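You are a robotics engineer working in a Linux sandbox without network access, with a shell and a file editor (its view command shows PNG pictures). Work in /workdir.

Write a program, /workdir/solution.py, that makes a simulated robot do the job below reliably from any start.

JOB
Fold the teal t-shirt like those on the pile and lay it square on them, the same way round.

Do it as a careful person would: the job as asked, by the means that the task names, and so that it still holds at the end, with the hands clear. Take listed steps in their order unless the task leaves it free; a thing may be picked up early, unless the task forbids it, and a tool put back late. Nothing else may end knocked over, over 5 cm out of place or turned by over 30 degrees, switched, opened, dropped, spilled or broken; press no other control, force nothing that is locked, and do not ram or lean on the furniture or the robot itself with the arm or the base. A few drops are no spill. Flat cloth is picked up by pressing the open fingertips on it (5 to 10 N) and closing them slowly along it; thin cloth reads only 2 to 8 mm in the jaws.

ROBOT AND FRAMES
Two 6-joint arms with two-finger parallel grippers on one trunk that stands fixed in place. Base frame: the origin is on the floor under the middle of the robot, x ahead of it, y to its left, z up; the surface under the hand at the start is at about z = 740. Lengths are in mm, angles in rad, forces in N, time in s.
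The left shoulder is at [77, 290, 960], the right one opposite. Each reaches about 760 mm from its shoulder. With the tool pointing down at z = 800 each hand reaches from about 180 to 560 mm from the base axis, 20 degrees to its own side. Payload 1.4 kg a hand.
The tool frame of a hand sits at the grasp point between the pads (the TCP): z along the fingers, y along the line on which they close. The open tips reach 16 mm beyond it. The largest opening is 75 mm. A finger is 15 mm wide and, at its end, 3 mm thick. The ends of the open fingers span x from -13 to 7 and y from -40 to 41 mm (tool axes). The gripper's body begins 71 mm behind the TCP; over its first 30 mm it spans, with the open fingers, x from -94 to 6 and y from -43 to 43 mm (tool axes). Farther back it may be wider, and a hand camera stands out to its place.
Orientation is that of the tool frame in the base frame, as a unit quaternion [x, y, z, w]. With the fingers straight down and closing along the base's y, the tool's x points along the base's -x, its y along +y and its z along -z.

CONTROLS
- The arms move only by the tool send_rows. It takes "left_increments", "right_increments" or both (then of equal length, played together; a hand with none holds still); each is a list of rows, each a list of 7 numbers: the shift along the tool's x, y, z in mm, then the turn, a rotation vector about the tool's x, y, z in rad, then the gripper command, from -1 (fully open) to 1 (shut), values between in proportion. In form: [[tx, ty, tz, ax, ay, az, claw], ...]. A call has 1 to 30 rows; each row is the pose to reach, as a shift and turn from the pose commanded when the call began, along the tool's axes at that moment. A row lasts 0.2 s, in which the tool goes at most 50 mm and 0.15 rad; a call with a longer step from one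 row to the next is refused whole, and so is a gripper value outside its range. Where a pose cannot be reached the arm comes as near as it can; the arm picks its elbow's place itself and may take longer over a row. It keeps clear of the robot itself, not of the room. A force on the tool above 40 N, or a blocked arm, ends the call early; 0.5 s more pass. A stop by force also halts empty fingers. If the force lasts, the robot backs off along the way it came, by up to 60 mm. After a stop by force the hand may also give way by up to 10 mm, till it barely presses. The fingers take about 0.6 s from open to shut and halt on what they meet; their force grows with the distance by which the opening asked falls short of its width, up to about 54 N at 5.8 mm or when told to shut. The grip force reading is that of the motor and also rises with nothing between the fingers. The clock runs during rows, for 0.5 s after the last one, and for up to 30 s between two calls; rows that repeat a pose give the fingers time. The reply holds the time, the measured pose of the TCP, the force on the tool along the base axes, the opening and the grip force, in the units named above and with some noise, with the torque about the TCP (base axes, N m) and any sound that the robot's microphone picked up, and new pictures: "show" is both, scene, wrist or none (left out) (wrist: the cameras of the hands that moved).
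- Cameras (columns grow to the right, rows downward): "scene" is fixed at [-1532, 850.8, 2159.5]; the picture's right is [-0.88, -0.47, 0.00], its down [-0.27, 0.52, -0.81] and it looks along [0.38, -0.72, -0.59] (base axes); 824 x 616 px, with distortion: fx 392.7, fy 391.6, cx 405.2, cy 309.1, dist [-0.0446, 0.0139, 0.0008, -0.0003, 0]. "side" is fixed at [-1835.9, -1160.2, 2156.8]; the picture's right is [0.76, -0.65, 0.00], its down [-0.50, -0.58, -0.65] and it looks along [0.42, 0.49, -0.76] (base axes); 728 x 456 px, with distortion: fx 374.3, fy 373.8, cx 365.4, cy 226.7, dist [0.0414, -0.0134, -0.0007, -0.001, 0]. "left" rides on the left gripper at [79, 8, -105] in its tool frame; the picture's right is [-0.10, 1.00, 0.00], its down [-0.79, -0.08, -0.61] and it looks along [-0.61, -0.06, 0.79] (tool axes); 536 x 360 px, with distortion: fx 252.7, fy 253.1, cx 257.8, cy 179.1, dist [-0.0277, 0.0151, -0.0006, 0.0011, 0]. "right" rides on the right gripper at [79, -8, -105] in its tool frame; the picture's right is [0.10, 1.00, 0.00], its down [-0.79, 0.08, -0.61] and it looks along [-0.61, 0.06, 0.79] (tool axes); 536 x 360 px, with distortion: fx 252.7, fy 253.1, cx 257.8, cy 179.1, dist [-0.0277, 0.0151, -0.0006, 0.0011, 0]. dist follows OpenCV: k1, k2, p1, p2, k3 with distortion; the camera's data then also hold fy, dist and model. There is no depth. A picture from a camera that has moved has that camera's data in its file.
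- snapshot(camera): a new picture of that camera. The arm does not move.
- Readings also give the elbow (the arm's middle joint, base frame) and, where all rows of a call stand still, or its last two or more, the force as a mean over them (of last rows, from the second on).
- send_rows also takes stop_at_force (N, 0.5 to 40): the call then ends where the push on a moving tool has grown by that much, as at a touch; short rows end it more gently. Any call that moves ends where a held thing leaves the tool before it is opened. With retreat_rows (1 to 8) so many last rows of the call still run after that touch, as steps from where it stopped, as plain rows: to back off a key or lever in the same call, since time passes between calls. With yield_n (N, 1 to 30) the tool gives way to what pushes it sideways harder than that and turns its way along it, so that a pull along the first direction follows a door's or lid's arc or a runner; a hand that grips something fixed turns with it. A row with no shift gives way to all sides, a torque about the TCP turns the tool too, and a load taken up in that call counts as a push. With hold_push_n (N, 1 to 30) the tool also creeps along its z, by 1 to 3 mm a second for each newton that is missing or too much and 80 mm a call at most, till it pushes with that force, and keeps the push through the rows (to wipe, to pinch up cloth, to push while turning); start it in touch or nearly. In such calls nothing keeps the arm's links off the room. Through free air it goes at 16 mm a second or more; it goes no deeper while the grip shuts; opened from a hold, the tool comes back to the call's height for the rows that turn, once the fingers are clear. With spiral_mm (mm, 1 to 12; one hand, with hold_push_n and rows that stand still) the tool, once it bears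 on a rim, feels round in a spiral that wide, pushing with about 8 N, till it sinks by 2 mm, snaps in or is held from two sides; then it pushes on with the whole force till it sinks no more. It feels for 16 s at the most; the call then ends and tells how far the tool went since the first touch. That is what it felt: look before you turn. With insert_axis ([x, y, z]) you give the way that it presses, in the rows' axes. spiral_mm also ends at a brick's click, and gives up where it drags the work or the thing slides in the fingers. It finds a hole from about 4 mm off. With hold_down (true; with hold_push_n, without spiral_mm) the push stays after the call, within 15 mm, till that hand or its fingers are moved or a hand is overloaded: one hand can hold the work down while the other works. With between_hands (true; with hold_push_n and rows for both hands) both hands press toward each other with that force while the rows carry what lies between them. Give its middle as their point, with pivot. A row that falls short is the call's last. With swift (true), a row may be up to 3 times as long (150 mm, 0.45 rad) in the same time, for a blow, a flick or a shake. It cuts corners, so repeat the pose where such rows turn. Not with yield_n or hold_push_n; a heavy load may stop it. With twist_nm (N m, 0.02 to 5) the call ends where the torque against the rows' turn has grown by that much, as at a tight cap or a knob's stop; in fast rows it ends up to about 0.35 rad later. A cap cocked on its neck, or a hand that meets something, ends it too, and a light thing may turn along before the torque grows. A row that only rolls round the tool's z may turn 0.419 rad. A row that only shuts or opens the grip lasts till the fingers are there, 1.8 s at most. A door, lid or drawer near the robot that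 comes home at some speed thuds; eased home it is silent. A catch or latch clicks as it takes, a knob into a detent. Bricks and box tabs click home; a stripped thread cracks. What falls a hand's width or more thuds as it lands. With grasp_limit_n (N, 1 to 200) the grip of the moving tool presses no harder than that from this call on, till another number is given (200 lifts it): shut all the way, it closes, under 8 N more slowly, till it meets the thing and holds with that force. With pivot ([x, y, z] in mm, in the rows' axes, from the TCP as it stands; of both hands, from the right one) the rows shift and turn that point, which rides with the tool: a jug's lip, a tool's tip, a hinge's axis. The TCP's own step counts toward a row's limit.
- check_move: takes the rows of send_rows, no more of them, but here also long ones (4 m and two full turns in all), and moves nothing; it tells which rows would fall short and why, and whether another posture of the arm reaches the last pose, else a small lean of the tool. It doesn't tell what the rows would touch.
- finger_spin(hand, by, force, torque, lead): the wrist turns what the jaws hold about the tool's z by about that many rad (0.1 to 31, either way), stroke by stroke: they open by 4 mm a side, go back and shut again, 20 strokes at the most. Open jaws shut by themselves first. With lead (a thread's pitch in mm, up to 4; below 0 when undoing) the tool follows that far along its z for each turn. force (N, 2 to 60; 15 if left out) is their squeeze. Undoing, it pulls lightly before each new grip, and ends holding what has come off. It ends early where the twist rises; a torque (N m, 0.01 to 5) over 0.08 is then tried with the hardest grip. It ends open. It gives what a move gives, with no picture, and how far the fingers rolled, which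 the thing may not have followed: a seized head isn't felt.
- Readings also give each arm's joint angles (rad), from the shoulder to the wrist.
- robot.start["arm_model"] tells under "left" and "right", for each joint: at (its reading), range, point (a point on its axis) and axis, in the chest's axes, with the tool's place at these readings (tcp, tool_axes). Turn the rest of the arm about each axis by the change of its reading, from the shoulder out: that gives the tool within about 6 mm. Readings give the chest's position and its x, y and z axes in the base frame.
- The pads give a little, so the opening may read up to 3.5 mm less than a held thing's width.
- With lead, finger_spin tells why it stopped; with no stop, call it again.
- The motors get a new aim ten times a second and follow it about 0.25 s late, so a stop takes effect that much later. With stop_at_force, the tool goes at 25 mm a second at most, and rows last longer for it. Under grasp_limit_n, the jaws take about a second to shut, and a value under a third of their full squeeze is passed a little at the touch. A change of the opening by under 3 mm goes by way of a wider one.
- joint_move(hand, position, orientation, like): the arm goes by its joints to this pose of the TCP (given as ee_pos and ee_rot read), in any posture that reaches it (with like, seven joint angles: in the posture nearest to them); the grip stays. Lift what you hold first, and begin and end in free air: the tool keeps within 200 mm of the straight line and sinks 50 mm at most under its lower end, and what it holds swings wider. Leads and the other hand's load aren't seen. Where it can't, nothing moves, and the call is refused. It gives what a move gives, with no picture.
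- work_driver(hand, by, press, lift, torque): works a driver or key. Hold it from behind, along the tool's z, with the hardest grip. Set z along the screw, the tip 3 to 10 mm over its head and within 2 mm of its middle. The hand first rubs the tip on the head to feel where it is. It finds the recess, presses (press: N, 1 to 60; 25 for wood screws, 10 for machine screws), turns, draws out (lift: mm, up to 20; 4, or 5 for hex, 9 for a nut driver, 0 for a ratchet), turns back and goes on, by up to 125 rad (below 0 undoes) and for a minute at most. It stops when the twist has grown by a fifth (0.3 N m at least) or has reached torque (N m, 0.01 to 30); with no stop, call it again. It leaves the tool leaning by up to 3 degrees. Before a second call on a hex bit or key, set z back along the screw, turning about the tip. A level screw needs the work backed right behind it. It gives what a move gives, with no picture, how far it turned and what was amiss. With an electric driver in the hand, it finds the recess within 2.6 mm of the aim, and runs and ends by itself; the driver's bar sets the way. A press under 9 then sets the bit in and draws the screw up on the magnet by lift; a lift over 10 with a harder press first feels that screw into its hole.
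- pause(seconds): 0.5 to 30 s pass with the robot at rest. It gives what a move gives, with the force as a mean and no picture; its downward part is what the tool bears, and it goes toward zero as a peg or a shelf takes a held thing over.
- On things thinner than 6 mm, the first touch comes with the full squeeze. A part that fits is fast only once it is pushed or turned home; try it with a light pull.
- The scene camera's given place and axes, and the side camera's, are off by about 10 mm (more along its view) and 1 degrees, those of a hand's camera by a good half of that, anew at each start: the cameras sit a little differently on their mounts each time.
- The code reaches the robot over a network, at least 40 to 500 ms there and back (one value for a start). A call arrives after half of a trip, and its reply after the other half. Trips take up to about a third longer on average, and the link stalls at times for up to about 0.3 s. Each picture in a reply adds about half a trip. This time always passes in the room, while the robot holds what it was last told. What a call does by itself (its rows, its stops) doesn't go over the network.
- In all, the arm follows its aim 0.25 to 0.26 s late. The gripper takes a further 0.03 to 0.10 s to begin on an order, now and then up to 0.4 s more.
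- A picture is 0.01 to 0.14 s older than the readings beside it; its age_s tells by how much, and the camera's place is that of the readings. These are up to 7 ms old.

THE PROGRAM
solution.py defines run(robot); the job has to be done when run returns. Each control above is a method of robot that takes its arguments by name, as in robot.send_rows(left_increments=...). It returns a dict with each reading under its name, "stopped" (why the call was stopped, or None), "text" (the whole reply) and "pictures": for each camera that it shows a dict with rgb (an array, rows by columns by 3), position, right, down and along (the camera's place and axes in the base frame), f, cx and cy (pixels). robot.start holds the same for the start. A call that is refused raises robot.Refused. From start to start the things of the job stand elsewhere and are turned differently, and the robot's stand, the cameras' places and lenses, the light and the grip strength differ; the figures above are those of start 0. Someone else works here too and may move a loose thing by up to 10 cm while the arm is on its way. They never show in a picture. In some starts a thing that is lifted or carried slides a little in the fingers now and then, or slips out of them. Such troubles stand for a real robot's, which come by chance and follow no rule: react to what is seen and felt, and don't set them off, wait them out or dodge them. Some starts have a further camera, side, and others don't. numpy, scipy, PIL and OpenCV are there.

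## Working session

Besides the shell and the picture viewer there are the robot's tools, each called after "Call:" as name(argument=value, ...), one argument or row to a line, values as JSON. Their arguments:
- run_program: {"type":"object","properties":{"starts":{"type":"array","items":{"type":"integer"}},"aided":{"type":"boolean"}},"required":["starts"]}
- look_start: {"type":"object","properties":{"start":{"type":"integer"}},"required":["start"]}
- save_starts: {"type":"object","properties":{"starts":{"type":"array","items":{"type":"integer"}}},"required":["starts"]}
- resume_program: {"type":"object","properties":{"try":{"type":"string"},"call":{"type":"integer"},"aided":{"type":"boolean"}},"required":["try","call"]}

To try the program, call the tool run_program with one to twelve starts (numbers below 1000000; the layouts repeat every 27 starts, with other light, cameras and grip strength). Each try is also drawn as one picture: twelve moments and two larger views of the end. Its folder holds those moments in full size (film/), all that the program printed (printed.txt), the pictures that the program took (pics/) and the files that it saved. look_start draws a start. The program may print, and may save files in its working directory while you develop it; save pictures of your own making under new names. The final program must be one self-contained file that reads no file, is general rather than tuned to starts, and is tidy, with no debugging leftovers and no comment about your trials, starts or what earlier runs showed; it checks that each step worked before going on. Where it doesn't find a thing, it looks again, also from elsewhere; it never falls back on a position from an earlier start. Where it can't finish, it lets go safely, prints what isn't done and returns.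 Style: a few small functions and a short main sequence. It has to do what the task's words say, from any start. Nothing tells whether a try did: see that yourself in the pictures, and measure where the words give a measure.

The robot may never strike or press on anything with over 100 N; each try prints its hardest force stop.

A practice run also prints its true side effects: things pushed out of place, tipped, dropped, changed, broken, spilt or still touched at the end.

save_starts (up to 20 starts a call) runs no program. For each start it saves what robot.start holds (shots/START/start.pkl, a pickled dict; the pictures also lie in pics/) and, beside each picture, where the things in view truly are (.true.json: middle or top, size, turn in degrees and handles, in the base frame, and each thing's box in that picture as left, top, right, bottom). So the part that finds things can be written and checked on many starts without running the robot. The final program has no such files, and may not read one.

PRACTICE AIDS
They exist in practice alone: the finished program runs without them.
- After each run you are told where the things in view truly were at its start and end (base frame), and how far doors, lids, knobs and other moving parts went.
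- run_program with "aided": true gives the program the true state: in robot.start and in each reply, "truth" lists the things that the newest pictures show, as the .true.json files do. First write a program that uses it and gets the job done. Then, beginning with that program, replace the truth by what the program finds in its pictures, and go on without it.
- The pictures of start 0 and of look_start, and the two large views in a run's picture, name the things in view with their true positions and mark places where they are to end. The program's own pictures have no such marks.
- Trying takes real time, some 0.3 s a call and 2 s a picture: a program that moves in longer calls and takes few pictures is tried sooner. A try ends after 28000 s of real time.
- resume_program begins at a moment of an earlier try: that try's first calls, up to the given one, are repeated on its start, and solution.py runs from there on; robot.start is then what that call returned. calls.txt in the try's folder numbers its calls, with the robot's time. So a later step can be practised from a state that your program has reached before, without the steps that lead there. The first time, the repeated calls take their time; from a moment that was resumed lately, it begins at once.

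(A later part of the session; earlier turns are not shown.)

```bash
cd /workdir; cat src/c_see.py src/d_find.py
```

```text
# ---------------------------------------------------------------- seeing

def tealness(rgb):
    smooth = cv2.GaussianBlur(rgb.astype(np.float32), (0, 0), 0.8)
    return (smooth[..., 1] - smooth[..., 0]) / (smooth[..., 1] + smooth[..., 0] + 10)


def cloth_mask(rgb):
    return cv2.morphologyEx((tealness(rgb) > 0.12).astype(np.uint8), cv2.MORPH_OPEN, np.ones((3, 3)))


def cloth_edges(rgb):
    """For each teal patch, the sub-pixel points where it meets the bright table."""
    red, steps, patches = rgb[..., 0].astype(np.float32), np.arange(-5, 5.1, 0.5), []
    for contour in cv2.findContours(cloth_mask(rgb), cv2.RETR_EXTERNAL, cv2.CHAIN_APPROX_NONE)[0]:
        if len(contour) < 60:
            continue
        line = gaussian_filter1d(contour[:, 0].astype(float), 2, axis=0, mode="wrap")
        normal = (np.roll(line, -1, 0) - np.roll(line, 1, 0))[:, ::-1] * [-1, 1]
        normal /= np.linalg.norm(normal, axis=1, keepdims=True) + 1e-9
        probes = line[:, None] + normal[:, None] * steps[:, None]
        level = map_coordinates(red, [probes[..., 1], probes[..., 0]], order=1, mode="nearest")
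        inner, outer = level[:, :3].mean(1), level[:, -4:].mean(1)
        dark = np.clip((outer[:, None] - level) / np.maximum(outer - inner, 1)[:, None], 0, 1)
        lit = np.where(line[:, 1] < 0.37 * len(red), 45, 90)    # lower down, dim may be a finger
        clear = ((outer > 1.7 * inner) & (outer > lit) & (line > 6).all(1)
                 & (line < [red.shape[1] - 7, red.shape[0] - 7]).all(1))
        if clear.sum() > 12:
            patches.append((line + normal * (0.5 * dark.sum(1) - 5.25)[:, None])[clear])
    return patches


def rays(camera, pixels):
    """Lines of sight through pixels, in the camera's axes."""
    flat = cv2.undistortPoints(np.asarray(pixels, float).reshape(-1, 1, 2), camera.matrix, camera.dist)
    return np.c_[flat[:, 0], np.ones(len(flat))]


def on_level(camera, sights, height):
    """Where lines of sight meet the level `height` above the table."""
    sights = sights @ camera.axes.T
    return camera.place + sights * ((TABLE + height - camera.place[2]) / np.minimum(sights[:, 2:], -0.05))


def pixels_of(camera, points):
    local = (np.asarray(points, float) - camera.place) @ camera.axes
    flat = local[..., :2] / np.maximum(local[..., 2:], 1e-3)
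    square = np.minimum((flat ** 2).sum(-1, keepdims=True), 4)
    flat = flat * (1 + camera.dist[0] * square + camera.dist[1] * square ** 2)
    return flat * np.diag(camera.matrix)[:2] + camera.matrix[:2, 2]


def fingertips(views):
    """Pixels of the two open fingertips: the tops of what is dark grey in all of a hand's views."""
    dark = np.all([(tealness(v.picture["rgb"]) < 0.08) & (v.picture["rgb"].max(2) < 110)
                   for v in views], axis=0)
    dark = np.argwhere(cv2.morphologyEx(dark.astype(np.uint8), cv2.MORPH_OPEN, np.ones((3, 3))))[:, ::-1]
    hand, tips = views[0].hand, []
    pose = hand.pose_at(views[0].joints)
    for side in (-1, 1):
        expected = pixels_of(hand.camera(views[0]), pose.tip + side * 40 * pose.axes[:, 1])
        near = dark[(np.abs(dark - expected) < 55).all(1)]
        if not len(near):
            raise Trouble("the fingers do not show in the hand's camera")
        top = near[:, 1].min()
        tips.append((near[near[:, 1] <= top + 2, 0].mean(), top - 0.5))
    return np.array(tips)


def thinned(points, most):
    return points[np.linspace(0, len(points) - 1, min(most, len(points))).astype(int)]


def edge_sights(view, wanted, height, most=60):
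    """Lines of sight to the edges of those teal patches whose points on the level are `wanted`."""
    camera = view.hand.camera(view)
    patches = [rays(camera, patch) for patch in cloth_edges(view.picture["rgb"])]
    patches = [p for p in patches if wanted(on_level(camera, p, height))]
    return thinned(np.vstack(patches), most) if patches else np.zeros((0, 3))


def guess_shirt(views):
    """The flat shirt's rough place: where its outline best meets the teal edges."""
    points = thinned(np.vstack([on_level(v.hand.camera(v), edge_sights(v, len, 3), 3) for v in views]), 200)
    points = points[np.linalg.norm(points[:, :2], axis=1) < 1000]
    if len(points) < 40:
        return None
    middle = np.median(points, axis=0)
    fits = []
    for yaw in range(0, 360, 30):
        for aside in (0, 150):
            origin = middle - 240 * heading(yaw) + aside * heading(90)
            fits.append(least_squares(lambda x: outside(Frame(*x).local(points), SHIRT), [*origin[:2], yaw],
                                      loss="cauchy", f_scale=25, max_nfev=15))
    x, y, yaw = min(fits, key=lambda fit: fit.cost).x
    return Frame(x, y, (yaw + 180) % 360 - 180)


def shirt_sights(view, shirt, slack):
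    return edge_sights(view, lambda p: np.median(outside(shirt.local(p), SHIRT)) < slack, 3)


def outline_misses(view, sights, shirt):
    camera = view.hand.camera(view)
    points = on_level(camera, sights, 3)
    return outside(shirt.local(points), SHIRT) * 300 / np.linalg.norm(points - camera.place, axis=1)


def calibrate(hands, views, shirt):
    """Fits the joints' offsets, the cameras' mounts and the shirt's place to all the views.

    Returns the shirt's frame and the worst view's miss in mm."""
    scale = np.r_[[0.045] * 6, [0.01] * 3, [7.0] * 3]
    own = {hand: [v for v in views if v.hand is hand] for hand in hands}
    tips = {hand: rays(hand.camera(own[hand][0]), fingertips(own[hand])) for hand in hands}
    sights = [shirt_sights(view, shirt, 60) for view in views]

    def misses(x, spread):
        terms = [x[:24]]
        for hand, part in zip(hands, x[:24].reshape(2, 12)):
            hand.offset, hand.mount = np.split(part * scale, 2)
            view = own[hand][-1]
            camera, pose = hand.camera(view), hand.pose_at(view.joints)
            place, ways = (camera.place - pose.tip) @ pose.axes, tips[hand] @ camera.axes.T @ pose.axes
            found = (place - ways * place[2] / ways[:, 2:])[:, :2]
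            terms.append(2 * (found - [[2.5, -40.3], [2.5, 40.3]]).ravel())
            terms.append((pose.tip - TIP * pose.axes[:, 2] - hand.forward(view.joints)[0]) / 6)
        edge = np.concatenate([outline_misses(v, s, Frame(*x[24:])) for v, s in zip(views, sights)])
        return np.concatenate(terms + [np.sign(edge) * np.sqrt(np.log1p((edge / spread) ** 2))])

    x = np.r_[np.zeros(24), shirt]
    for spread in (25, 6, 2):
        x = least_squares(misses, x, args=(spread,), max_nfev=10).x
    misses(x, 2)
    shirt = Frame(*x[24:])
    return shirt, max(np.median(np.abs(outline_misses(v, s, shirt))) if len(s) > 20 else np.inf
                      for v, s in zip(views, sights))



def survey(arms):
    """Looks at the flat shirt from several sides and calibrates the arms on it."""
    middle, others = 40.0, [220.0, -140.0, 40.0]
    while others:
        views = []
        for x, y, yaw, lean in ((330, 150, 0, 0), (390, 240, 45, 0), (420, 270, 90, 10)):
            views += arms.move({h: [h.reaching([x, middle + h.sign * y, 935], pointing(-h.sign * yaw, lean), OPEN)]
                                for h in arms.hands}, rest=2, look=True)
        middle, frame = others.pop(0), guess_shirt(views)
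        if frame is not None:
            frame, miss = calibrate(arms.hands, views, frame)
            if miss < 2.5:
                return Shirt(frame)
            middle = np.clip(frame.at(220, 0)[1], -140, 220)
    raise Trouble("no flat teal shirt is to be seen")


def edge_points(view, height, wanted=len, most=150):
    """The edges of the wanted teal patches, put on the level `height` above the table."""
    return on_level(view.hand.camera(view), edge_sights(view, wanted, height, most), height)


def fitted(misses, guess, spreads=(20, 3)):
    """Robust least squares from coarse to fine; returns the values and their misses."""
    for spread in spreads:
        fit = least_squares(misses, guess, loss="cauchy", f_scale=spread, max_nfev=25)
        guess = fit.x
    return fit.x, np.abs(fit.fun)


def overview(arms, shirt):
    """The shirt's edge points from two views, from each those on the side that faces the camera."""
    frame, middle, kept = shirt.frame, 220 + shirt.start / 3, []
    poses = {h: [h.reaching(frame.at(middle - h.sign * 40, h.sign * 175, 190),
                            pointing(frame.yaw - h.sign * 90), OPEN)] for h in arms.hands}
    for view in arms.move(poses, rest=2, look=True):
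        points = edge_points(view, 3 if view.hand.sign in shirt.spread else 6,
                             lambda p: np.percentile(shirt.beyond(p), 30) < 45, 300)
        kept.append(points[view.hand.sign * frame.local(points)[:, 1] > -15])
    return thinned(np.vstack(kept), 300)


def locate(arms, shirt):
    """Finds the shirt anew, and checks that it is folded as far as it is thought to be."""
    def placed(x):
        return Shirt(Frame(*x[:3]), shirt.spread, *x[3:])

    known = np.array([*shirt.frame, shirt.width, shirt.start])
    guess = known
    for _ in range(3):
        points = overview(arms, placed(guess))
        if len(points) < 80:
            guess = known + [60, 0, 0, 0, 0]
            continue
        x, miss = fitted(lambda x: np.r_[placed(x).beyond(points), (x - known)[3:] / 4], guess, (50, 15, 3))
        found, moved, guess = placed(x), np.linalg.norm((x - guess)[:2]), x
        if np.median(miss) < 4.5 and moved < 40:
            loose = ~np.isin(np.sign(found.frame.local(points)[:, 1]), shirt.spread) & (found.beyond(points) > 35)
            if loose.sum() > 12 or np.abs(x - known)[3:].max() > 45:
                raise Trouble("a fold is not where it should be")
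            return found
        if np.linalg.norm((x - known)[:2]) > 160:
            guess = known
    raise Trouble("the shirt does not lie as expected")


def edge_shift(view, shirt, spot, height):
    """By how much the cloth's edges round a spot lie off where they are thought to be."""
    points = edge_points(view, height, most=1000)
    points = thinned(points[np.linalg.norm(points - spot, axis=1) < 75], 120)
    if len(points) >= 30:
        shift, miss = fitted(lambda x: np.r_[shirt.beyond(points[:, :2] - x), 0.5 * x], [0.0, 0.0])
        if np.median(miss) < 5 and np.linalg.norm(shift) < 30:
            return np.r_[shift, 0]
    raise Trouble("the cloth's edge is not under the hand")


def fit_pile(points, guesses):
    """The pile's frame that brings the most points onto its outline, and their number."""
    fits = [fitted(lambda x: outside(Frame(*x).local(points), FOLDED), guess) for guess in guesses]
    (x, y, yaw), miss = min(fits, key=lambda fit: np.log1p((fit[1] / 3) ** 2).sum())
    return Frame(x, y, (yaw + 180) % 360 - 180), (miss < 5).sum()


def over_pile(hand, pile):
    """A pose from which the hand's camera sees the whole pile from above."""
    yaw = hand.sign * np.clip(hand.sign * pile.yaw, -8, 40)
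    return hand.reaching(pile.at(-5, -hand.sign * 22, 260), tilted(yaw, 0, hand.sign * 20, -hand.sign * 90),
                         OPEN, heading(yaw - 90))


def find_pile(arms, shirt):
    """The hand on the pile's side, and the pile's frame as seen from right above it."""
    def apart(points):
        return np.median(shirt.beyond(points)) > 90 and np.ptp(points, axis=0).max() < 400

    for hand, x, y in [(h, x, y) for x, y in ((380, 480), (280, 560), (450, 360)) for h in arms.hands[::-1]]:
        pose, last = hand.reaching([x, hand.sign * y, 990], pointing(-hand.sign * 90), OPEN), None
        for _ in range(4):
            points = edge_points(arms.move({hand: [pose]}, rest=2, look=True)[0], 48, apart)
            if len(points) < 60:
                break
            middle = (points.min(0) + points.max(0))[:2] / 2
            pile, count = fit_pile(points, [(*middle, yaw) for yaw in range(0, 360, 45)])
            if count < 0.6 * len(points):
                pile = Frame(*middle, 0)
            elif last and np.hypot(*last.local(middle)) < 40:
                return hand, pile
            pose, last = over_pile(hand, pile), pile
    raise Trouble("the pile is not to be seen")
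```

```bash
cd /workdir; cat dev/harness.py dev/mk.sh dev/t13.py dev/prof.py dev/top.py dev/dry.py; python3 dev/prof.py runs/023_start*
```

```text
import pickle, time, os
np.set_printoptions(precision=1, suppress=True, linewidth=200)
def log(*a):
    with open('log.txt', 'a') as f: print(*a, file=f)
class Spy:
    def __init__(s, robot, n=0): s.r, s.n, s.start, s.last, s.Refused = robot, n, robot.start, robot.start, getattr(robot, 'Refused', KeyError)
    def __getattr__(s, k):
        def f(**kw):
            t = time.time(); r = getattr(s.r, k)(**kw); s.n += 1
            if 'clock' in r: s.last = r
            extra = [l for l in r['text'].split('\n') if not l.startswith(('left_', 'right_', 'chest', 'clock')) and 'joints allow' not in l]
            log(f"[{s.n}] {k} t={r.get('clock')} real {time.time()-t:.0f}", *[f"{h[0]}:{r[h+'_ee_pos']} F{r[h+'_wrist_force']} w{r[h+'_gripper_width']}" for h in ('left', 'right') if h + '_increments' in kw and 'clock' in r], *extra)
            return r
        return f
def measured(arms, hand): return hand.pose_at(hand.read_joints(arms.reply))
Arms.measured = measured
def state(arms, tag=''):
    log('   ', tag, *[f"{h.side[0]} aim {h.pose.tip} err {arms.measured(h).tip - h.pose.tip} rot {np.degrees(turn_between(h.pose.axes, arms.measured(h).axes))}" for h in arms.hands])
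def truth(arms):
    for t in arms.robot.last.get('truth', []):
        if t['name'] == 'teal t-shirt': log('    truth', {k: v for k, v in t.items() if k not in ('box', 'name')})
def mark(arms, name, **kw):
    pickle.dump(dict(hands=[h.__dict__ for h in arms.hands], n=arms.robot.n, **{k: tuple(v) if isinstance(v, Frame) else v for k, v in kw.items()}), open(f'mark_{name}.pkl', 'wb'))
    log('MARK', name, 'call', arms.robot.n)
def resume(robot, path):
    d = pickle.load(open(path, 'rb')); arms = Arms.__new__(Arms)
    arms.robot, arms.reply = Spy(robot, d['n']), robot.start
    arms.hands = arms.left, arms.right = Hand.__new__(Hand), Hand.__new__(Hand)
    for h, v in zip(arms.hands, d['hands']): h.__dict__.update(v)
    for h in arms.hands:
        arms.reply = arms.robot.joint_move(hand=h.side, position=h.sent[0].tolist(), orientation=Rotation.from_matrix(h.sent[1]).as_quat().tolist())
    state(arms, 'resumed')
    return arms, d
NSHOT = [0]
def keep(views, name):
    for v in views:
        NSHOT[0] += 1
        pickle.dump((tuple(v.hand.camera(v)), v.picture['rgb'], v.hand.side), open(f'v{NSHOT[0]:02d}_{name}_{v.hand.side[0]}.pkl', 'wb'))
        cv2.imwrite(f'v{NSHOT[0]:02d}_{name}_{v.hand.side[0]}.png', v.picture['rgb'][..., ::-1])
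    return views
def which(robot):
    """development only: tells the practice starts of one layout apart"""
    import glob
    key = int(robot.start['pictures']['left']['rgb'][::7, ::7].astype(int).sum()); best = []
    for f in glob.glob('/workdir/shots/*/start.pkl'):
        a = pickle.load(open(f, 'rb'))['pictures']['left']['rgb']
        best.append((np.abs(a.astype(int) - robot.start['pictures']['left']['rgb']).mean(), int(f.split('/')[-2])))
    log('start is', min(best)); return min(best)[1]

_run = globals().get('run')
def print(*a, **k):
    import builtins
    builtins.print(*a, **k)
    if 'file' not in k: log('!', *a)
def main(robot): _run(Spy(robot))
def run(robot):
    import traceback
    try: main(robot)
    except Exception: log(traceback.format_exc()[-1500:])
def bones(hand, joints):
    tcp, axes, p, _ = hand.forward(joints)
    chain = [p[1], p[2], p[3], p[4], p[5], tcp - 85 * axes[:, 2] - 45 * axes[:, 0], tcp]
    pts = [a + t * (b - a) for a, b in zip(chain, chain[1:]) for t in np.linspace(0, 1, 12)]
    return np.array(pts)
def apart(L, jl, R, jr):
    d = np.linalg.norm(bones(L, jl)[:, None] - bones(R, jr), axis=2); i, j = np.unravel_index(d.argmin(), d.shape)
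    return round(d.min()), round(i / 12, 1), round(j / 12, 1)
#!/bin/bash
cd /workdir; cat src/[a-f]_*.py dev/harness.py dev/hooks.py "$@" > solution.py; python3 -m py_compile solution.py; date
for n in ('smooth',): traced(n)
_stack=stack
def stack(arms, shirt):
    mark(arms,'pack',shirt=[tuple(shirt.frame),*shirt[1:]])
    hand,pile=_stack(arms,shirt)
    try: check_stack(arms,hand,pile)
    except Trouble: pass
    arms.move({hand:[hand.reaching(pile.at(0, 0, PILE_TOP + 130), pointing(pile.yaw), 10)]})
    smooth(arms,hand,pile)
    return hand,pile
def main(robot):
    global SPAN,TILT,BITE,HELD
    k=which(robot)
    if k in (0,12,15,19,21,24): SPAN,TILT,BITE,HELD=60,18,20,22
    _run(Spy(robot))
# edge profiles of the located shirt: prof.py runs/0xx_start*
import sys,pickle,glob,re
exec(open('/workdir/src/a_head.py').read()); exec(open('/workdir/src/c_see.py').read())
np.set_printoptions(precision=0,suppress=True,linewidth=200)
for run in sys.argv[1:]:
    files=sorted(glob.glob(run+'/v*_locate_*.pkl')); k=0; seen=set()
    for line in open(run+'/log.txt'):
        if re.match(r' +locate l aim',line): k+=2
        m=re.match(r"< locate \['\[(.*?)\]', \[(.*?)\], ([\d.]+), ([-\d.]+)",line)
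        if not m: continue
        f=Frame(*map(float,m[1].split())); spread=eval('['+m[2]+']'); key=(len(spread),float(m[4])>100)
        if len(spread)==2 or key in seen: continue
        seen.add(key); out=[]
        for fn in files[k-2:k]:
            cam,rgb,side=pickle.load(open(fn,'rb')); cam=Camera(*cam); s=1 if side=='left' else -1
            if s in spread: continue
            p=f.local(np.vstack([on_level(cam,rays(cam,q),6) for q in cloth_edges(rgb)])); p=p[(p[:,1]*s>30)&(p[:,1]*s<170)]
            out.append(side[0]+str(np.array([np.max(s*p[np.abs(p[:,0]-u)<10,1],initial=0) for u in range(250 if key[1] else 25,420,55 if not key[1] else 40)]).round()))
        print(run[-7:],np.array(f),m[3],m[4],*out)
import sys,pickle,glob,os
exec(open('/workdir/src/a_head.py').read()); exec(open('/workdir/src/c_see.py').read())
def top(files,h=5,box=(120,740,-560,400),px=1.5):
    X,Y=np.meshgrid(np.arange(box[1],box[0],-px),np.arange(box[3],box[2],-px),indexing='ij'); P=np.dstack([X,Y,X*0+740+h])
    acc=np.zeros(X.shape+(3,)); W=np.zeros(X.shape)+1e-12
    for f in files:
        cam,rgb,side=pickle.load(open(f,'rb')); cam=Camera(*cam)
        uv=pixels_of(cam,P).astype(np.float32)
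        grey=((tealness(rgb)<0.07)&(rgb.max(2)<115)).astype(np.uint8); grey=cv2.dilate(cv2.morphologyEx(grey,cv2.MORPH_OPEN,np.ones((5,5))),np.ones((7,7)))
        ok=cv2.remap((1-grey).astype(np.float32),uv[...,0],uv[...,1],cv2.INTER_NEAREST)*(((P-cam.place)@cam.axes[:,2])>20)
        w=(ok+1e-7*cv2.remap(np.ones(grey.shape,np.float32),uv[...,0],uv[...,1],cv2.INTER_NEAREST))*(300/np.linalg.norm(P-cam.place,axis=2))**20
        acc+=cv2.remap(rgb,uv[...,0],uv[...,1],cv2.INTER_CUBIC)*w[...,None]; W+=w
    im=(255*(acc/W[...,None]/255)**0.8).astype(np.uint8)
    for x in range(200,740,100):
        for y in range(-600,400,100): cv2.drawMarker(im,(int((box[3]-y)/px),int((box[1]-x)/px)),(255,0,0),cv2.MARKER_CROSS,5)
    return im
if __name__=='__main__':
    # top.py height x0,x1,y0,y1 px cols glob...
    h=float(sys.argv[1]); box=tuple(map(float,sys.argv[2].split(','))); px=float(sys.argv[3]); cols=int(sys.argv[4]); ims=[]
    for g in sys.argv[5:]:
        f=sorted(glob.glob(g))
        if not f: continue
        im=top(f,h,box,px); cv2.putText(im,g.split('/')[1].split('start')[1]+' '+g.split('*')[-1][:6],(3,12),0,0.45,(255,0,0)); ims.append(im)
    while len(ims)%cols: ims.append(ims[0]*0)
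    cv2.imwrite('/workdir/dev/t.png',np.vstack([np.hstack(ims[i:i+cols]) for i in range(0,len(ims),cols)])[...,::-1])
# kinematic dry run of the motions on all layouts, with ideal perception
import pickle,sys,json,glob
src=''.join(open(f).read() for f in sorted(glob.glob('/workdir/src/[a-f]_*.py')))+open('/workdir/dev/harness.py').read()+''.join(open(f).read() for f in sys.argv[1:])
exec(src)
st=pickle.load(open('/workdir/shots/0/start.pkl','rb'))
def layout(k):
    T={}
    for f in glob.glob(f'/workdir/shots/{k}/**/*.true.json',recursive=True):
        j=json.load(open(f))
        for t in (j if isinstance(j,list) else j.get('things',[])): T.setdefault(t['name'],[]).append(t)
    c=np.array(T['teal t-shirt'][0]['corners'])[:,:2]; h=c[np.argsort(c[:,0])[:2]]; h=h[np.argsort(h[:,1])]; d=h[1]-h[0]
    p=max(T['folded teal t-shirt'],key=lambda t:t['centre'][2])
    return Frame(*(h.mean(0)-[8,0]),np.degrees(np.arctan2(-d[0],d[1]))),Frame(p['centre'][0]-10,p['centre'][1],p['yaw']+90)
NOTES={}
def note(what,val,low=True):
    f=sys._getframe(2)
    while f.f_code.co_name in('move','<dictcomp>','command_','send'): f=f.f_back
    key=(what,f.f_code.co_name,f.f_lineno-0)
    NOTES[key]=(min if low else max)(NOTES.get(key,val),val)
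_cmd=Hand.command
def command_(self,pose):
    j,e=self.solve(pose)
    if j[2]<0.9 and os.environ.get("E"): note('elbow',round(float(j[2]),2))
    if e>8: note('miss',round(e),False)
    if e>4 and os.environ.get('V'): print('  ',self.side,pose.tip.round(),j.round(2).tolist(),round(e))
    r=_cmd(self,pose)
    a=apart(A.left,A.left.joints,A.right,A.right.joints)
    if a[0]<160 and min(a[1:])<5: note('apart',a[0])
    return r
Hand.command=command_
Arms.send=lambda self,paths,show:[setattr(h,'sent',p[-1][:2]) for h,p in paths.items()]
Arms.views=lambda self,hands:[View(h,None,None) for h in hands]
Arms.push=lambda s,h:7; Arms.holds=lambda s,h:True
edge_shift=lambda *a:np.zeros(3)
_press=press
find_pile=lambda arms,s:(arms.move({arms.right:[arms.right.reaching([380,-480,990],pointing(90),OPEN),over_pile(arms.right,PILE)]}),(arms.right,PILE))[1]
def press(arms,poses,*a):
    if sys._getframe(1).f_code.co_name=="take_edge":
        for h,p in poses.items():
            w=sys._getframe(1).f_locals["grips"][h][1]; y=p.axes[:,1]*np.sign(p.axes[:,1]@w); print("   %s(%d,%d)%+.0f"%(h.side[0],p.tip[0],p.tip[1],np.degrees(np.arcsin(y[2]))),end="")
    return _press(arms,poses,*a)
log=lambda *a,**k:None
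def print(*a,**k):
    import builtins; builtins.print(*a,**k)
def edge_points(view,height,wanted=None,most=0):
    p=np.array([PILE.at(*q) for q in FOLDED]); return np.vstack([p+t*(np.roll(p,1,0)-p) for t in np.linspace(0,1,8)])
def locate(arms,s): overview(arms,s); return s
fit_pile=lambda p,g:(PILE,999)
def check_stack(arms,hand,pile): arms.move({hand: [over_pile(hand, pile)]})
def survey(arms):
    global A; A=arms
    for x, y, yaw, lean in ((330, 150, 0, 0), (390, 240, 45, 0), (420, 270, 90, 10)):
        arms.move({h: [h.reaching([x, h.sign * y + 40, 935.0], pointing(-h.sign * yaw, lean), OPEN)] for h in arms.hands})
    return Shirt(SH)
class Rb: start=st
import os
mark=lambda *a,**k:None
for k in eval(os.environ.get('K','range(27)')):
    SH,PILE=layout(k); NOTES.clear(); which=lambda r:k
    try: main(Rb); r=''
    except Trouble as t: r=t
    print(k,np.array(SH).round(),np.array(PILE).round(),r,' '.join(f'{a[0]}:{a[1]}:{a[2]}={v}' for a,v in NOTES.items()))
_start0 [226. -55.   4.] 171.5 15.3 r[88. 88. 86. 82. 82. 85. 90. 95.]
_start0 [219.  12.  -4.] 192.1 12.6 l[ 91.  96.   0.  95.  97.  95. 100. 104.] r[90. 93. 96. 97. 98. 96. 97. 96.]
_start0 [220.   6.  -3.] 186.3 223.1 l[92. 92. 94. 96. 99.] r[90. 93. 93. 96. 95.]
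start12 [214. -46.   4.] 204.6 17.6 r[ 99. 101. 104. 105. 103. 101. 105. 103.]
start12 [210.  -7.  -0.] 207.6 16.7 l[102. 107. 105. 105.   0.  99. 102. 105.] r[ 93. 103. 107. 108. 107. 103. 103. 101.]
start12 [211. -26.   2.] 194.4 220.4 l[97.  0. 98. 98. 98.] r[98. 97. 98. 99. 98.]
start13 [215. -44.   4.] 205.3 21.2 r[100. 101. 104. 106. 103.  99. 105. 106.]
start13 [214. -24.   1.] 199.2 23.6 l[ 97.  96.   0.   0.   0.  94. 100. 102.] r[ 74.  87.  95. 100. 101.   0. 105. 105.]
start13 [215. -23.   1.] 196.6 218.1 l[ 89.  88.  97. 100. 101.] r[ 98.  97.  99. 101. 100.]
start15 [234. -46.   3.] 180.6 6.3 r[92. 89. 91. 92. 90. 89. 92. 94.]
start15 [222.   2.  -2.] 196.9 8.0 l[ 92.  93.  97. 100. 100. 100.  99.  99.] r[ 97.  98.  99. 100.  99.  96.  99.  99.]
start15 [224.   7.  -3.] 184.5 219.1 l[90. 92. 93. 93. 93.] r[94. 91. 93. 94. 93.]
start19 [207. -54.   3.] 190.8 20.8 r[160. 170.  95.  98.  99.  96.  97.  95.]
start19 [209.  -6.  -0.] 199.3 16.9 l[ 97. 101. 101.   0.  94.   0. 100. 103.] r[ 83.  92.  99. 101. 101. 100. 101.  99.]
start19 [177. -18.   3.] 214.7 228.4 l[107. 107. 108. 108. 109.] r[ 89. 105. 107. 109. 110.]
start20 [228. -46.   2.] 173.6 0.0 r[86. 87. 87. 87. 88. 88. 88. 86.]
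start20 [215.  -2.  -1.] 193.5 8.7 l[ 92.  94.  96.  97.  99.  99. 101.  99.] r[85. 90. 94. 97. 98. 98. 99. 96.]
start20 [204.   0.  -2.] 197.7 235.5 l[ 96.  98. 100. 102.  99.] r[101.  99. 101. 100.  98.]
start21 [223.  50.  -1.] 181.3 5.2 l[88. 90. 94.  0.  0. 92. 91. 89.]
start21 [217.  -2.   3.] 185.4 16.3 l[82. 88. 94. 97.  0. 96. 93. 85.] r[ 95.  93.  92.  93.  93.   0.   0. 104.]
start22 [218. -42.   4.] 181.0 18.0 r[ 88.  90.  91.  90.  90.  91.  97. 100.]
start22 [215. -11.   0.] 190.4 12.3 l[ 93.  95.  96.  96.  94.  95.  99. 101.] r[ 73.  85.  90.  94.  96.  97. 101. 103.]
start22 [216. -20.   2.] 187.2 222.9 l[91. 93. 94. 95. 96.] r[ 90.  93.  95. 100. 101.]
start23 [218. -52.   6.] 190.0 13.6 r[154. 163.  95.  96.  95.  96. 104. 109.]
start23 [212. -13.   1.] 196.5 12.9 l[94. 96. 99. 99. 98. 98. 99. 99.] r[ 78.  87.  94.  98.  99. 101. 107. 109.]
start23 [220.   4.  -3.] 189.6 217.4 l[ 0. 89. 93. 96.  0.] r[96. 95. 94. 97. 96.]
start24 [224. -46.   4.] 189.7 7.6 r[ 94.  94.  96.  96. 170.  95.  95.  99.]
start24 [212.  -8.  -0.] 198.8 15.7 l[ 95.  94.  98. 100. 100.  99. 102. 101.] r[ 85.  92.  98. 100. 100.  99. 102. 101.]
start25 [220. -49.   4.] 177.4 14.6 r[90. 89. 90. 89. 88. 89. 96. 97.]
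start25 [210.  -2.  -2.] 198.7 15.6 l[ 88.   0.  88.  97. 100.  99. 101. 103.] r[ 85.  93.  98. 100. 101.  99. 101. 101.]
start25 [212.  -6.  -1.] 192.6 219.1 l[97. 96. 96. 97. 97.] r[96. 96. 97. 99. 98.]
_start3 [226. -42.   3.] 198.6 3.7 r[ 96.  98. 101. 101. 100.  98. 100. 102.]
_start3 [221.  -8.  -1.] 209.7 14.2 l[ 95.  94.  98. 105. 105. 105. 106. 108.] r[ 87.  96. 103. 106. 106. 105. 107. 107.]
_start3 [222. -11.  -0.] 204.4 220.1 l[102. 102. 103. 103. 105.] r[103. 101. 102. 104. 104.]
```

```bash
cd /workdir; cat dev/hooks.py; ls runs/023_start19; grep -v '^\[' runs/023_start19/log.txt | cut -c1-220 | tail -30; grep -v '^\[' runs/023_start21/log.txt | cut -c1-220 | tail -40
```

```text
import sys
def brief(x):
    if isinstance(x, dict): return {getattr(k, 'side', k)[0]: brief(v) for k, v in x.items()}
    if isinstance(x, Frame): return str(np.array(x))
    if isinstance(x, Hand): return x.side
    if isinstance(x, tuple): return [brief(v) for v in x]
    if isinstance(x, np.ndarray): return str(x) if x.size < 7 else 'miss' + str(np.percentile(x, [50, 90, 100]))
    return round(float(x), 1) if isinstance(x, (float, np.floating)) else x
def traced(name):
    f = globals()[name]
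    def g(*a, **k):
        log('>', name)
        try: r = f(*a, **k)
        except Trouble as t: log('<!', name, t); raise
        finally:
            if name in ('locate', 'survey', 'check_stack'): truth(a[0])
        log('<', name, brief(r))
        return r
    globals()[name] = g
def caller():
    f = sys._getframe(2)
    while f.f_code.co_name in ('move', 'move_', 'overview', 'g', 'seen'): f = f.f_back
    return f.f_code.co_name
_fitted = fitted
def fitted(*a, **k):
    r = _fitted(*a, **k)
    if caller() != 'fit_pile': log('    fit', caller(), brief(r))
    return r
_views, _move = Arms.views, Arms.move
Arms.views = lambda self, hands: keep(_views(self, hands), caller())
def move_(self, routes, *a, **k):
    try: return _move(self, routes, *a, **k)
    finally:
        a = apart(self.left, self.left.joints, self.right, self.right.joints)
        log('      ', caller(), *[f"{h.side[0]} aim {h.pose.tip} err {self.measured(h).tip - h.pose.tip}" for h in routes], *(['apart', a[0], float(a[1]), float(a[2])] if a[0] < 170 else []))
Arms.move = move_
for n in ('survey', 'locate', 'find_pile', 'press', 'take_edge', 'draw_out', 'fold_side', 'fold_in_half', 'hang_up', 'carry_over', 'lay_down', 'check_stack', 'let_go'): traced(n)
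calls.txt
film
film.png
log.txt
mark_pack.pkl
pics
printed.txt
solution.py
v01_survey_l.pkl
v01_survey_l.png
v02_survey_r.pkl
v02_survey_r.png
v03_survey_l.pkl
v03_survey_l.png
v04_survey_r.pkl
v04_survey_r.png
v05_survey_l.pkl
v05_survey_l.png
v06_survey_r.pkl
v06_survey_r.png
v07_locate_l.pkl
v07_locate_l.png
v08_locate_r.pkl
v08_locate_r.png
v09_take_edge_l.pkl
v09_take_edge_l.png
v10_take_edge_r.pkl
v10_take_edge_r.png
v11_locate_l.pkl
v11_locate_l.png
v12_locate_r.pkl
v12_locate_r.png
v13_take_edge_r.pkl
v13_take_edge_r.png
v14_take_edge_l.pkl
v14_take_edge_l.png
v15_locate_l.pkl
v15_locate_l.png
v16_locate_r.pkl
v16_locate_r.png
v17_take_edge_l.pkl
v17_take_edge_l.png
v18_take_edge_r.pkl
v18_take_edge_r.png
v19_locate_l.pkl
v19_locate_l.png
v20_locate_r.pkl
v20_locate_r.png
       fold_in_half l aim [456.2  55.1 889.3] err [-0.7  0.6  0.8] r aim [455.8 -68.9 889.3] err [-0.2 -1.1 -1.2] apart 135 5.2 5.1
       swing l aim [597.2  54.6 774. ] err [-2.6  0.7  4.8] r aim [596.7 -69.4 774. ] err [-5.   0.4 -2.2] apart 141 5.9 5.9
       fold_in_half l aim [597.2  54.6 777. ] err [2.7 0.1 9.3] r aim [596.7 -69.4 777. ] err [0.2 0.4 0.7] apart 141 5.9 5.9
       fold_in_half l aim [633.6  54.9 826.7] err [ 9.6 -0.3 37.5] r aim [633.5 -69.8 826.7] err [-0.1 -2.  -5.3] apart 144 5.9 5.9
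> locate
       locate l aim [465.4 168.1 930. ] err [-8.   3.4 -2.5] r aim [ 544.2 -182.2  930. ] err [-1.3 -2.4 -5.1]
    fit locate ['[177.2 -17.6   3.1 214.7 228.4]', 'miss[ 2.1 26.8 34.2]']
    truth {'centre': [540.0, -7.0, 752.0], 'corners': [[455.0, -109.0, 748.0], [642.0, -109.0, 744.0], [644.0, 93.0, 748.0], [446.0, 91.0, 758.0]], 'top_z': 779.0}
< locate ['[177.2 -17.6   3.1]', [], 214.7, 228.4]
< fold_in_half ['[177.2 -17.6   3.1]', [], 214.7, 228.4]
Traceback (most recent call last):
  File "solution.py", line 872, in run
    try: main(robot)
         ~~~~^^^^^^^
  File "solution.py", line 933, in main
    _run(Spy(robot))
    ~~~~^^^^^^^^^^^^
  File "solution.py", line 810, in run
    check_stack(arms, *attempt(arms, stack, shirt))
                       ~~~~~~~^^^^^^^^^^^^^^^^^^^^
  File "solution.py", line 794, in attempt
    return step(arms, shirt)
  File "solution.py", line 922, in stack
    mark(arms,'pack',shirt=[tuple(shirt.frame),*shirt[1:]])
    ~~~~^^^^^^^^^^^^^^^^^^^^^^^^^^^^^^^^^^^^^^^^^^^^^^^^^^^
  File "solution.py", line 837, in mark
    pickle.dump(dict(hands=[h.__dict__ for h in arms.hands], n=arms.robot.n, **{k: tuple(v) if isinstance(v, Frame) else v for k, v in kw.items()}), open(f'mark_{name}.pkl', 'wb'))
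    ~~~~~~~~~~~^^^^^^^^^^^^^^^^^^^^^^^^^^^^^^^^^^^^^^^^^^^^^^^^^^^^^^^^^^^^^^^^^^^^^^^^^^^^^^^^^^^^^^^^^^^^^^^^^^^^^^^^^^^^^^^^^^^^^^^^^^^^^^^^^^^^^^^^^^^^^^^^^^^^^^^^^^^^^^^^^^^^^
_pickle.PicklingError: Can't pickle <class '<run_path>.Pose'>: import of module '<run_path>' failed

       let_go l aim [245.1  83.  864. ] err [ 6.9 -4.3  3.6] r aim [241.3 -40.9 864. ] err [5.1 4.3 3.8] apart 116 5.9 5.9
       let_go r aim [ 350. -190.  920.] err [ 2.3 -0.1 -1.3]
       let_go l aim [350. 190. 920.] err [ 1.8 -1.2 -1.5]
< let_go None
> locate
       locate l aim [404.2 191.1 930. ] err [ 0.8  0.8 -1.6] r aim [ 473.3 -161.2  930. ] err [-0.1 -0.3  0.8]
    fit locate ['[212.4  21.8  -1.5 187.5  16.3]', 'miss[ 1.7 65.1 93.2]']
    truth {'centre': [557.0, 6.0, 753.0], 'corners': [[469.0, -89.0, 754.0], [651.0, -92.0, 750.0], [657.0, 105.0, 749.0], [473.0, 103.0, 747.0]], 'top_z': 789.0}
< locate ['[212.4  21.8  -1.5]', [], 187.5, 16.3]
> fold_in_half
       fold_in_half l aim [300.3 103.4 830. ] err [-6.3  6.5 -3.1] r aim [297.  -60.6 830. ] err [-9.3 -8.9 -5.8] apart 161 5.9 5.9
> take_edge
       take_edge l aim [243.8  83.  786. ] err [-4.4  3.5 -4.4] r aim [240.5 -41.  786. ] err [-4.1 -1.2 -4.6] apart 113 5.9 5.9
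<! take_edge the cloth's edge is not under the hand
<! fold_in_half the cloth's edge is not under the hand
! Trying again: the cloth's edge is not under the hand.
> let_go
       let_go l aim [243.8  83.  794. ] err [ 1.6 -0.2 -0.2] r aim [240.5 -41.  794. ] err [0.6 2.3 0. ] apart 113 5.9 5.9
       let_go l aim [243.8  83.  864. ] err [ 5.8 -3.2  1.7] r aim [240.5 -41.  864. ] err [4.8 6.8 2.6] apart 116 5.9 5.9
       let_go r aim [ 350. -190.  920.] err [ 4.3 -0.1 -1.3]
       let_go l aim [350. 190. 920.] err [ 1.9 -0.9 -1.5]
< let_go None
> locate
       locate l aim [402.4 191.8 930. ] err [ 1.   0.7 -1. ] r aim [ 473.1 -160.2  930. ] err [ 0.2 -0.   1.9]
    fit locate ['[212.5  22.4  -1.6 187.4  16.3]', 'miss[ 1.5 65.4 93.5]']
    truth {'centre': [557.0, 6.0, 753.0], 'corners': [[469.0, -89.0, 754.0], [651.0, -92.0, 750.0], [657.0, 105.0, 749.0], [473.0, 103.0, 747.0]], 'top_z': 789.0}
< locate ['[212.5  22.4  -1.6]', [], 187.4, 16.3]
> fold_in_half
       fold_in_half l aim [300.5 104.  830. ] err [-7.7  6.6 -4.2] r aim [297. -60. 830.] err [-10.3  -9.4  -4. ] apart 161 5.9 5.9
> take_edge
       take_edge l aim [244.   83.6 786. ] err [-1.1  3.  -1.4] r aim [240.5 -40.4 786. ] err [-4.7 -3.  -2.5] apart 113 5.9 5.9
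<! take_edge the cloth's edge is not under the hand
<! fold_in_half the cloth's edge is not under the hand
> let_go
       let_go l aim [244.   83.6 794. ] err [ 2.2 -0.3  1.2] r aim [240.5 -40.4 794. ] err [ 0.3  0.5 -0. ] apart 113 5.9 5.9
       let_go l aim [244.   83.6 864. ] err [ 4.9 -3.1  1.9] r aim [240.5 -40.4 864. ] err [5.3 6.4 2.9] apart 116 5.9 5.9
       let_go r aim [ 350. -190.  920.] err [ 2.2 -1.8 -0.3]
       let_go l aim [350. 190. 920.] err [ 1.4  0.1 -1.2]
< let_go None
! Not done: the shirt is not folded and not on the pile (the cloth's edge is not under the hand).
```

```bash
cd /workdir; G=""; for k in 0 3 12 13 15 19 20 21 22 23 24 25; do f=$(ls runs/023_start$k/v*_locate_l.pkl | tail -1); n=$(basename $f | cut -c2-3); m=$(printf %02d $((10#$n+1))); G="$G runs/023_start$k/v[${n:0:1}${m:0:1}][${n:1:1}${m:1:1}]_locate_*.pkl"; done; set -f; python3 dev/top.py 12 390,720,-160,160 1.0 4 $G; for k in 0 3 12 13 15 19 20 21 22 23 24 25; do echo $k $(grep truth runs/023_start$k/log.txt | tail -1); done; grep -B6 -A3 'blocked' runs/023_start21/log.txt | cut -c1-250 | head -40
```

```text
0 truth {'centre': [555.0, -13.0, 752.0], 'corners': [[457.0, -97.0, 769.0], [657.0, -111.0, 743.0], [649.0, 89.0, 749.0], [465.0, 87.0, 753.0]], 'top_z': 779.0}
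3 truth {'centre': [543.0, -14.0, 751.0], 'corners': [[459.0, -117.0, 773.0], [646.0, -117.0, 743.0], [640.0, 92.0, 751.0], [454.0, 89.0, 764.0]], 'top_z': 779.0}
12 truth {'centre': [538.0, -13.0, 751.0], 'corners': [[449.0, -121.0, 752.0], [645.0, -108.0, 742.0], [637.0, 93.0, 749.0], [448.0, 89.0, 755.0]], 'top_z': 782.0}
13 truth {'centre': [544.0, -17.0, 753.0], 'corners': [[460.0, -121.0, 764.0], [649.0, -120.0, 745.0], [642.0, 89.0, 750.0], [451.0, 72.0, 756.0]], 'top_z': 784.0}
15 truth {'centre': [543.0, -11.0, 751.0], 'corners': [[451.0, -108.0, 746.0], [650.0, -107.0, 743.0], [648.0, 85.0, 744.0], [451.0, 90.0, 764.0]], 'top_z': 777.0}
19 truth {'centre': [540.0, -7.0, 752.0], 'corners': [[455.0, -109.0, 748.0], [642.0, -109.0, 744.0], [644.0, 93.0, 748.0], [446.0, 91.0, 758.0]], 'top_z': 779.0}
20 truth {'centre': [552.0, -5.0, 753.0], 'corners': [[466.0, -103.0, 764.0], [653.0, -101.0, 748.0], [645.0, 96.0, 751.0], [461.0, 96.0, 756.0]], 'top_z': 779.0}
21 truth {'centre': [557.0, 6.0, 753.0], 'corners': [[469.0, -89.0, 754.0], [651.0, -92.0, 750.0], [657.0, 105.0, 749.0], [473.0, 103.0, 747.0]], 'top_z': 789.0}
22 truth {'centre': [551.0, -13.0, 751.0], 'corners': [[461.0, -107.0, 756.0], [649.0, -116.0, 751.0], [648.0, 92.0, 746.0], [458.0, 81.0, 766.0]], 'top_z': 779.0}
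23 truth {'centre': [539.0, -10.0, 751.0], 'corners': [[450.0, -106.0, 762.0], [645.0, -109.0, 743.0], [637.0, 93.0, 747.0], [451.0, 89.0, 761.0]], 'top_z': 789.0}
24 truth {'centre': [539.0, -6.0, 752.0], 'corners': [[460.0, -110.0, 748.0], [644.0, -104.0, 745.0], [638.0, 99.0, 747.0], [444.0, 88.0, 765.0]], 'top_z': 778.0}
25 truth {'centre': [539.0, -10.0, 751.0], 'corners': [[447.0, -110.0, 749.0], [646.0, -111.0, 744.0], [639.0, 91.0, 745.0], [445.0, 90.0, 751.0]], 'top_z': 785.0}
[52] send_rows t=133.7 real 76 l:[471.3, 75.2, 907.5] F[-2.9, 0.6, -1.1] w3.5 r:[493.7, -56.1, 910.4] F[-3.3, -1.4, -0.5] w3.1
       fold_in_half l aim [459.9  72.7 889.5] err [ 1.3 -2.5 -0.5] r aim [466.2 -51.1 889.5] err [3.9 0.1 0.1] apart 135 5.9 5.9
[53] send_rows t=136.8 real 51 l:[596.4, 88.8, 781.6] F[-3.6, -0.4, 0.2] w3.3 r:[617.9, -52.9, 793.6] F[-0.5, -0.3, 0.2] w3.1
       swing l aim [600.9  79.9 774. ] err [-10.7  -0.5  -7.9] r aim [607.2 -43.9 774. ] err [-9.3 -0.4 -4. ] apart 144 5.9 5.9
[54] send_rows t=138.3 real 21 l:[604.2, 88.0, 788.7] F[-4.4, 0.9, -0.4] w23.6 r:[622.4, -52.7, 796.0] F[-0.8, 0.0, -0.6] w23.8
       fold_in_half l aim [600.9  79.9 777. ] err [-3.  -1.6 -3.9] r aim [607.2 -43.9 777. ] err [-3.9  0.3 -4.1] apart 144 5.9 5.9
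[55] send_rows t=140.9 real 21 l:[639.4, 92.5, 838.8] F[-2.4, 1.1, -0.1] w23.6 r:[662.5, -52.0, 869.0] F[-5.4, -1.0, -0.4] w23.8 stops so far: 1 stopped in row 6 (right hand): the arm was blocked; the commanded pose is now the measured one
       fold_in_half l aim [636.8  80.4 823.5] err [0. 0. 0.] r aim [646.6 -40.7 844.4] err [0. 0. 0.] apart 148 5.8 5.9
<! fold_in_half stopped in row 6 (right hand): the arm was blocked; the commanded pose is now the measured one
! Trying again: stopped in row 6 (right hand): the arm was blocked; the commanded pose is now the measured one.
> let_go
[56] send_rows t=142.3 real 3 l:[634.6, 92.9, 840.9] F[-1.2, 1.5, -1.3] w23.6 r:[646.6, -57.3, 835.0] F[-22.3, -6.6, -3.2] w23.8 stops so far: 1
       let_go l aim [636.4  80.5 831.4] err [-4.4  1.2 -5.1] r aim [646.5 -40.7 852.4] err [-17.2  -6.  -39.7] apart 148 5.8 5.9
```

View /workdir/dev/t.png

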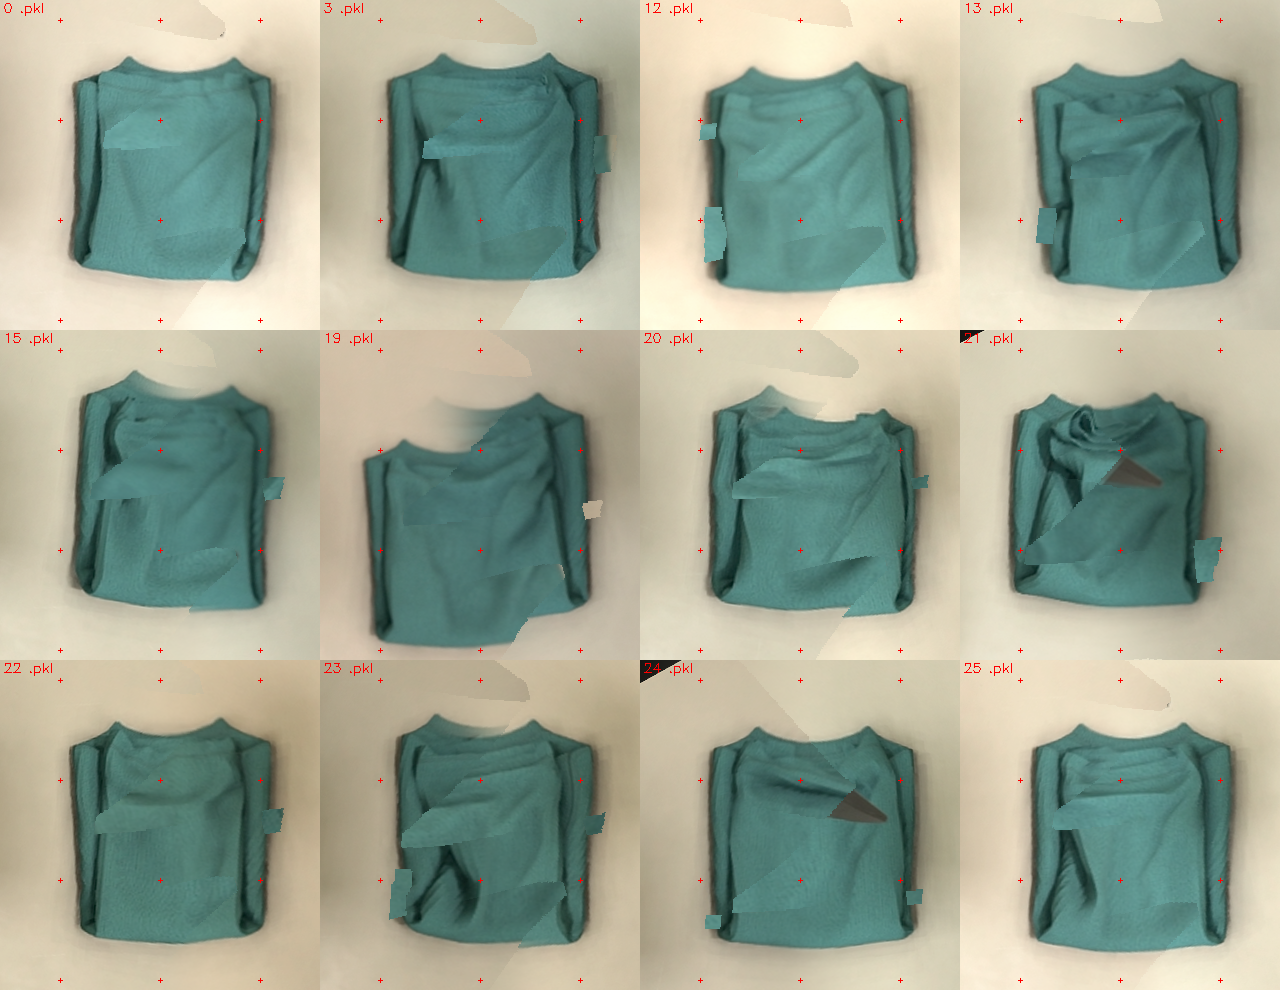

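```bash
cd /workdir; tail -42 runs/023_start19/log.txt | head -22 | cut -c1-330; tail -5 runs/023_start19/calls.txt | cut -c1-300; ls runs/023_start19/pics | tail -4; cat runs/023_start19/pics/$(ls runs/023_start19/pics | grep left.json | tail -1)
```

```text
> press
[48] send_rows t=117.5 real 21 l:[245.1, 49.6, 767.5] F[-2.1, 3.5, 14.7] w44.8 r:[244.3, -73.0, 757.6] F[-1.7, -4.0, 14.0] w44.7
       press l aim [231.4  55.9 738. ] err [ 1.6 -1.2  8.2] r aim [236.6 -68.1 738. ] err [2.6 1.1 6.6] apart 124 5.9 5.8
< press {'l': 2.0, 'r': 2.0}
[49] send_rows t=119.5 real 44 l:[267.1, 43.3, 767.7] F[-4.5, 2.4, 10.0] w5.8 r:[264.4, -66.4, 758.6] F[-3.4, -1.4, 7.3] w3.0
       take_edge l aim [253.9  55.8 738. ] err [ 0.3 -8.6  8.9] r aim [259.1 -68.2 738. ] err [-0.7  8.   7.3] apart 126 5.9 5.8
< take_edge {'l': '[-8.2  0.   0. ]', 'r': '[-2.6  0.   0. ]'}
[50] send_rows t=123.0 real 63 l:[468.8, 55.6, 911.0] F[-3.5, 0.2, -1.0] w2.7 r:[460.2, -82.0, 902.1] F[-3.7, -0.8, -2.0] w2.8
       fold_in_half l aim [456.2  55.1 889.3] err [-0.7  0.6  0.8] r aim [455.8 -68.9 889.3] err [-0.2 -1.1 -1.2] apart 135 5.2 5.1
[51] send_rows t=125.9 real 33 l:[605.8, 56.3, 803.7] F[0.6, -1.0, 0.9] w2.7 r:[591.8, -84.9, 782.0] F[-1.7, 1.4, -0.1] w2.8
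       swing l aim [597.2  54.6 774. ] err [-2.6  0.7  4.8] r aim [596.7 -69.4 774. ] err [-5.   0.4 -2.2] apart 141 5.9 5.9
[52] send_rows t=127.1 real 14 l:[610.1, 54.7, 811.3] F[-4.9, 1.3, 1.3] w24.2 r:[597.1, -84.3, 787.9] F[-3.1, -1.0, -0.3] w24.2
       fold_in_half l aim [597.2  54.6 777. ] err [2.7 0.1 9.3] r aim [596.7 -69.4 777. ] err [0.2 0.4 0.7] apart 141 5.9 5.9
[53] send_rows t=129.2 real 14 l:[650.7, 54.9, 891.1] F[-4.5, 1.2, -0.2] w24.2 r:[631.0, -88.4, 830.8] F[4.5, 0.6, -1.6] w24.2
       fold_in_half l aim [633.6  54.9 826.7] err [ 9.6 -0.3 37.5] r aim [633.5 -69.8 826.7] err [-0.1 -2.  -5.3] apart 144 5.9 5.9
> locate
[54] send_rows t=131.9 real 4 l:[472.0, 165.0, 949.1] F[2.7, -1.8, 1.3] w75.2 r:[540.6, -191.1, 939.1] F[4.1, 1.3, 1.3] w74.8
       locate l aim [465.4 168.1 930. ] err [-8.   3.4 -2.5] r aim [ 544.2 -182.2  930. ] err [-1.3 -2.4 -5.1]
    fit locate ['[177.2 -17.6   3.1 214.7 228.4]', 'miss[ 2.1 26.8 34.2]']
    truth {'centre': [540.0, -7.0, 752.0], 'corners': [[455.0, -109.0, 748.0], [642.0, -109.0, 744.0], [644.0, 93.0, 748.0], [446.0, 91.0, 758.0]], 'top_z': 779.0}
< locate ['[177.2 -17.6   3.1]', [], 214.7, 228.4]
< fold_in_half ['[177.2 -17.6   3.1]', [], 214.7, 228.4]
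50 123.0 s send_rows
51 125.9 s send_rows
52 127.1 s send_rows
53 129.2 s send_rows
54 131.9 s send_rows
072_left.json
072_left.png
072_right.json
072_right.png
{"position": [472.9, 241.7, 1055.4], "right": [0.9949, -0.0859, 0.0529], "down": [-0.1005, -0.8017, 0.5892], "along": [-0.0081, -0.5915, -0.8063], "f": 252.7, "cx": 257.8, "cy": 179.1, "fy": 253.1, "dist": [-0.0277, 0.0151, -0.0006, 0.0011, 0], "model": "radial", "age_s": 0.044}
```

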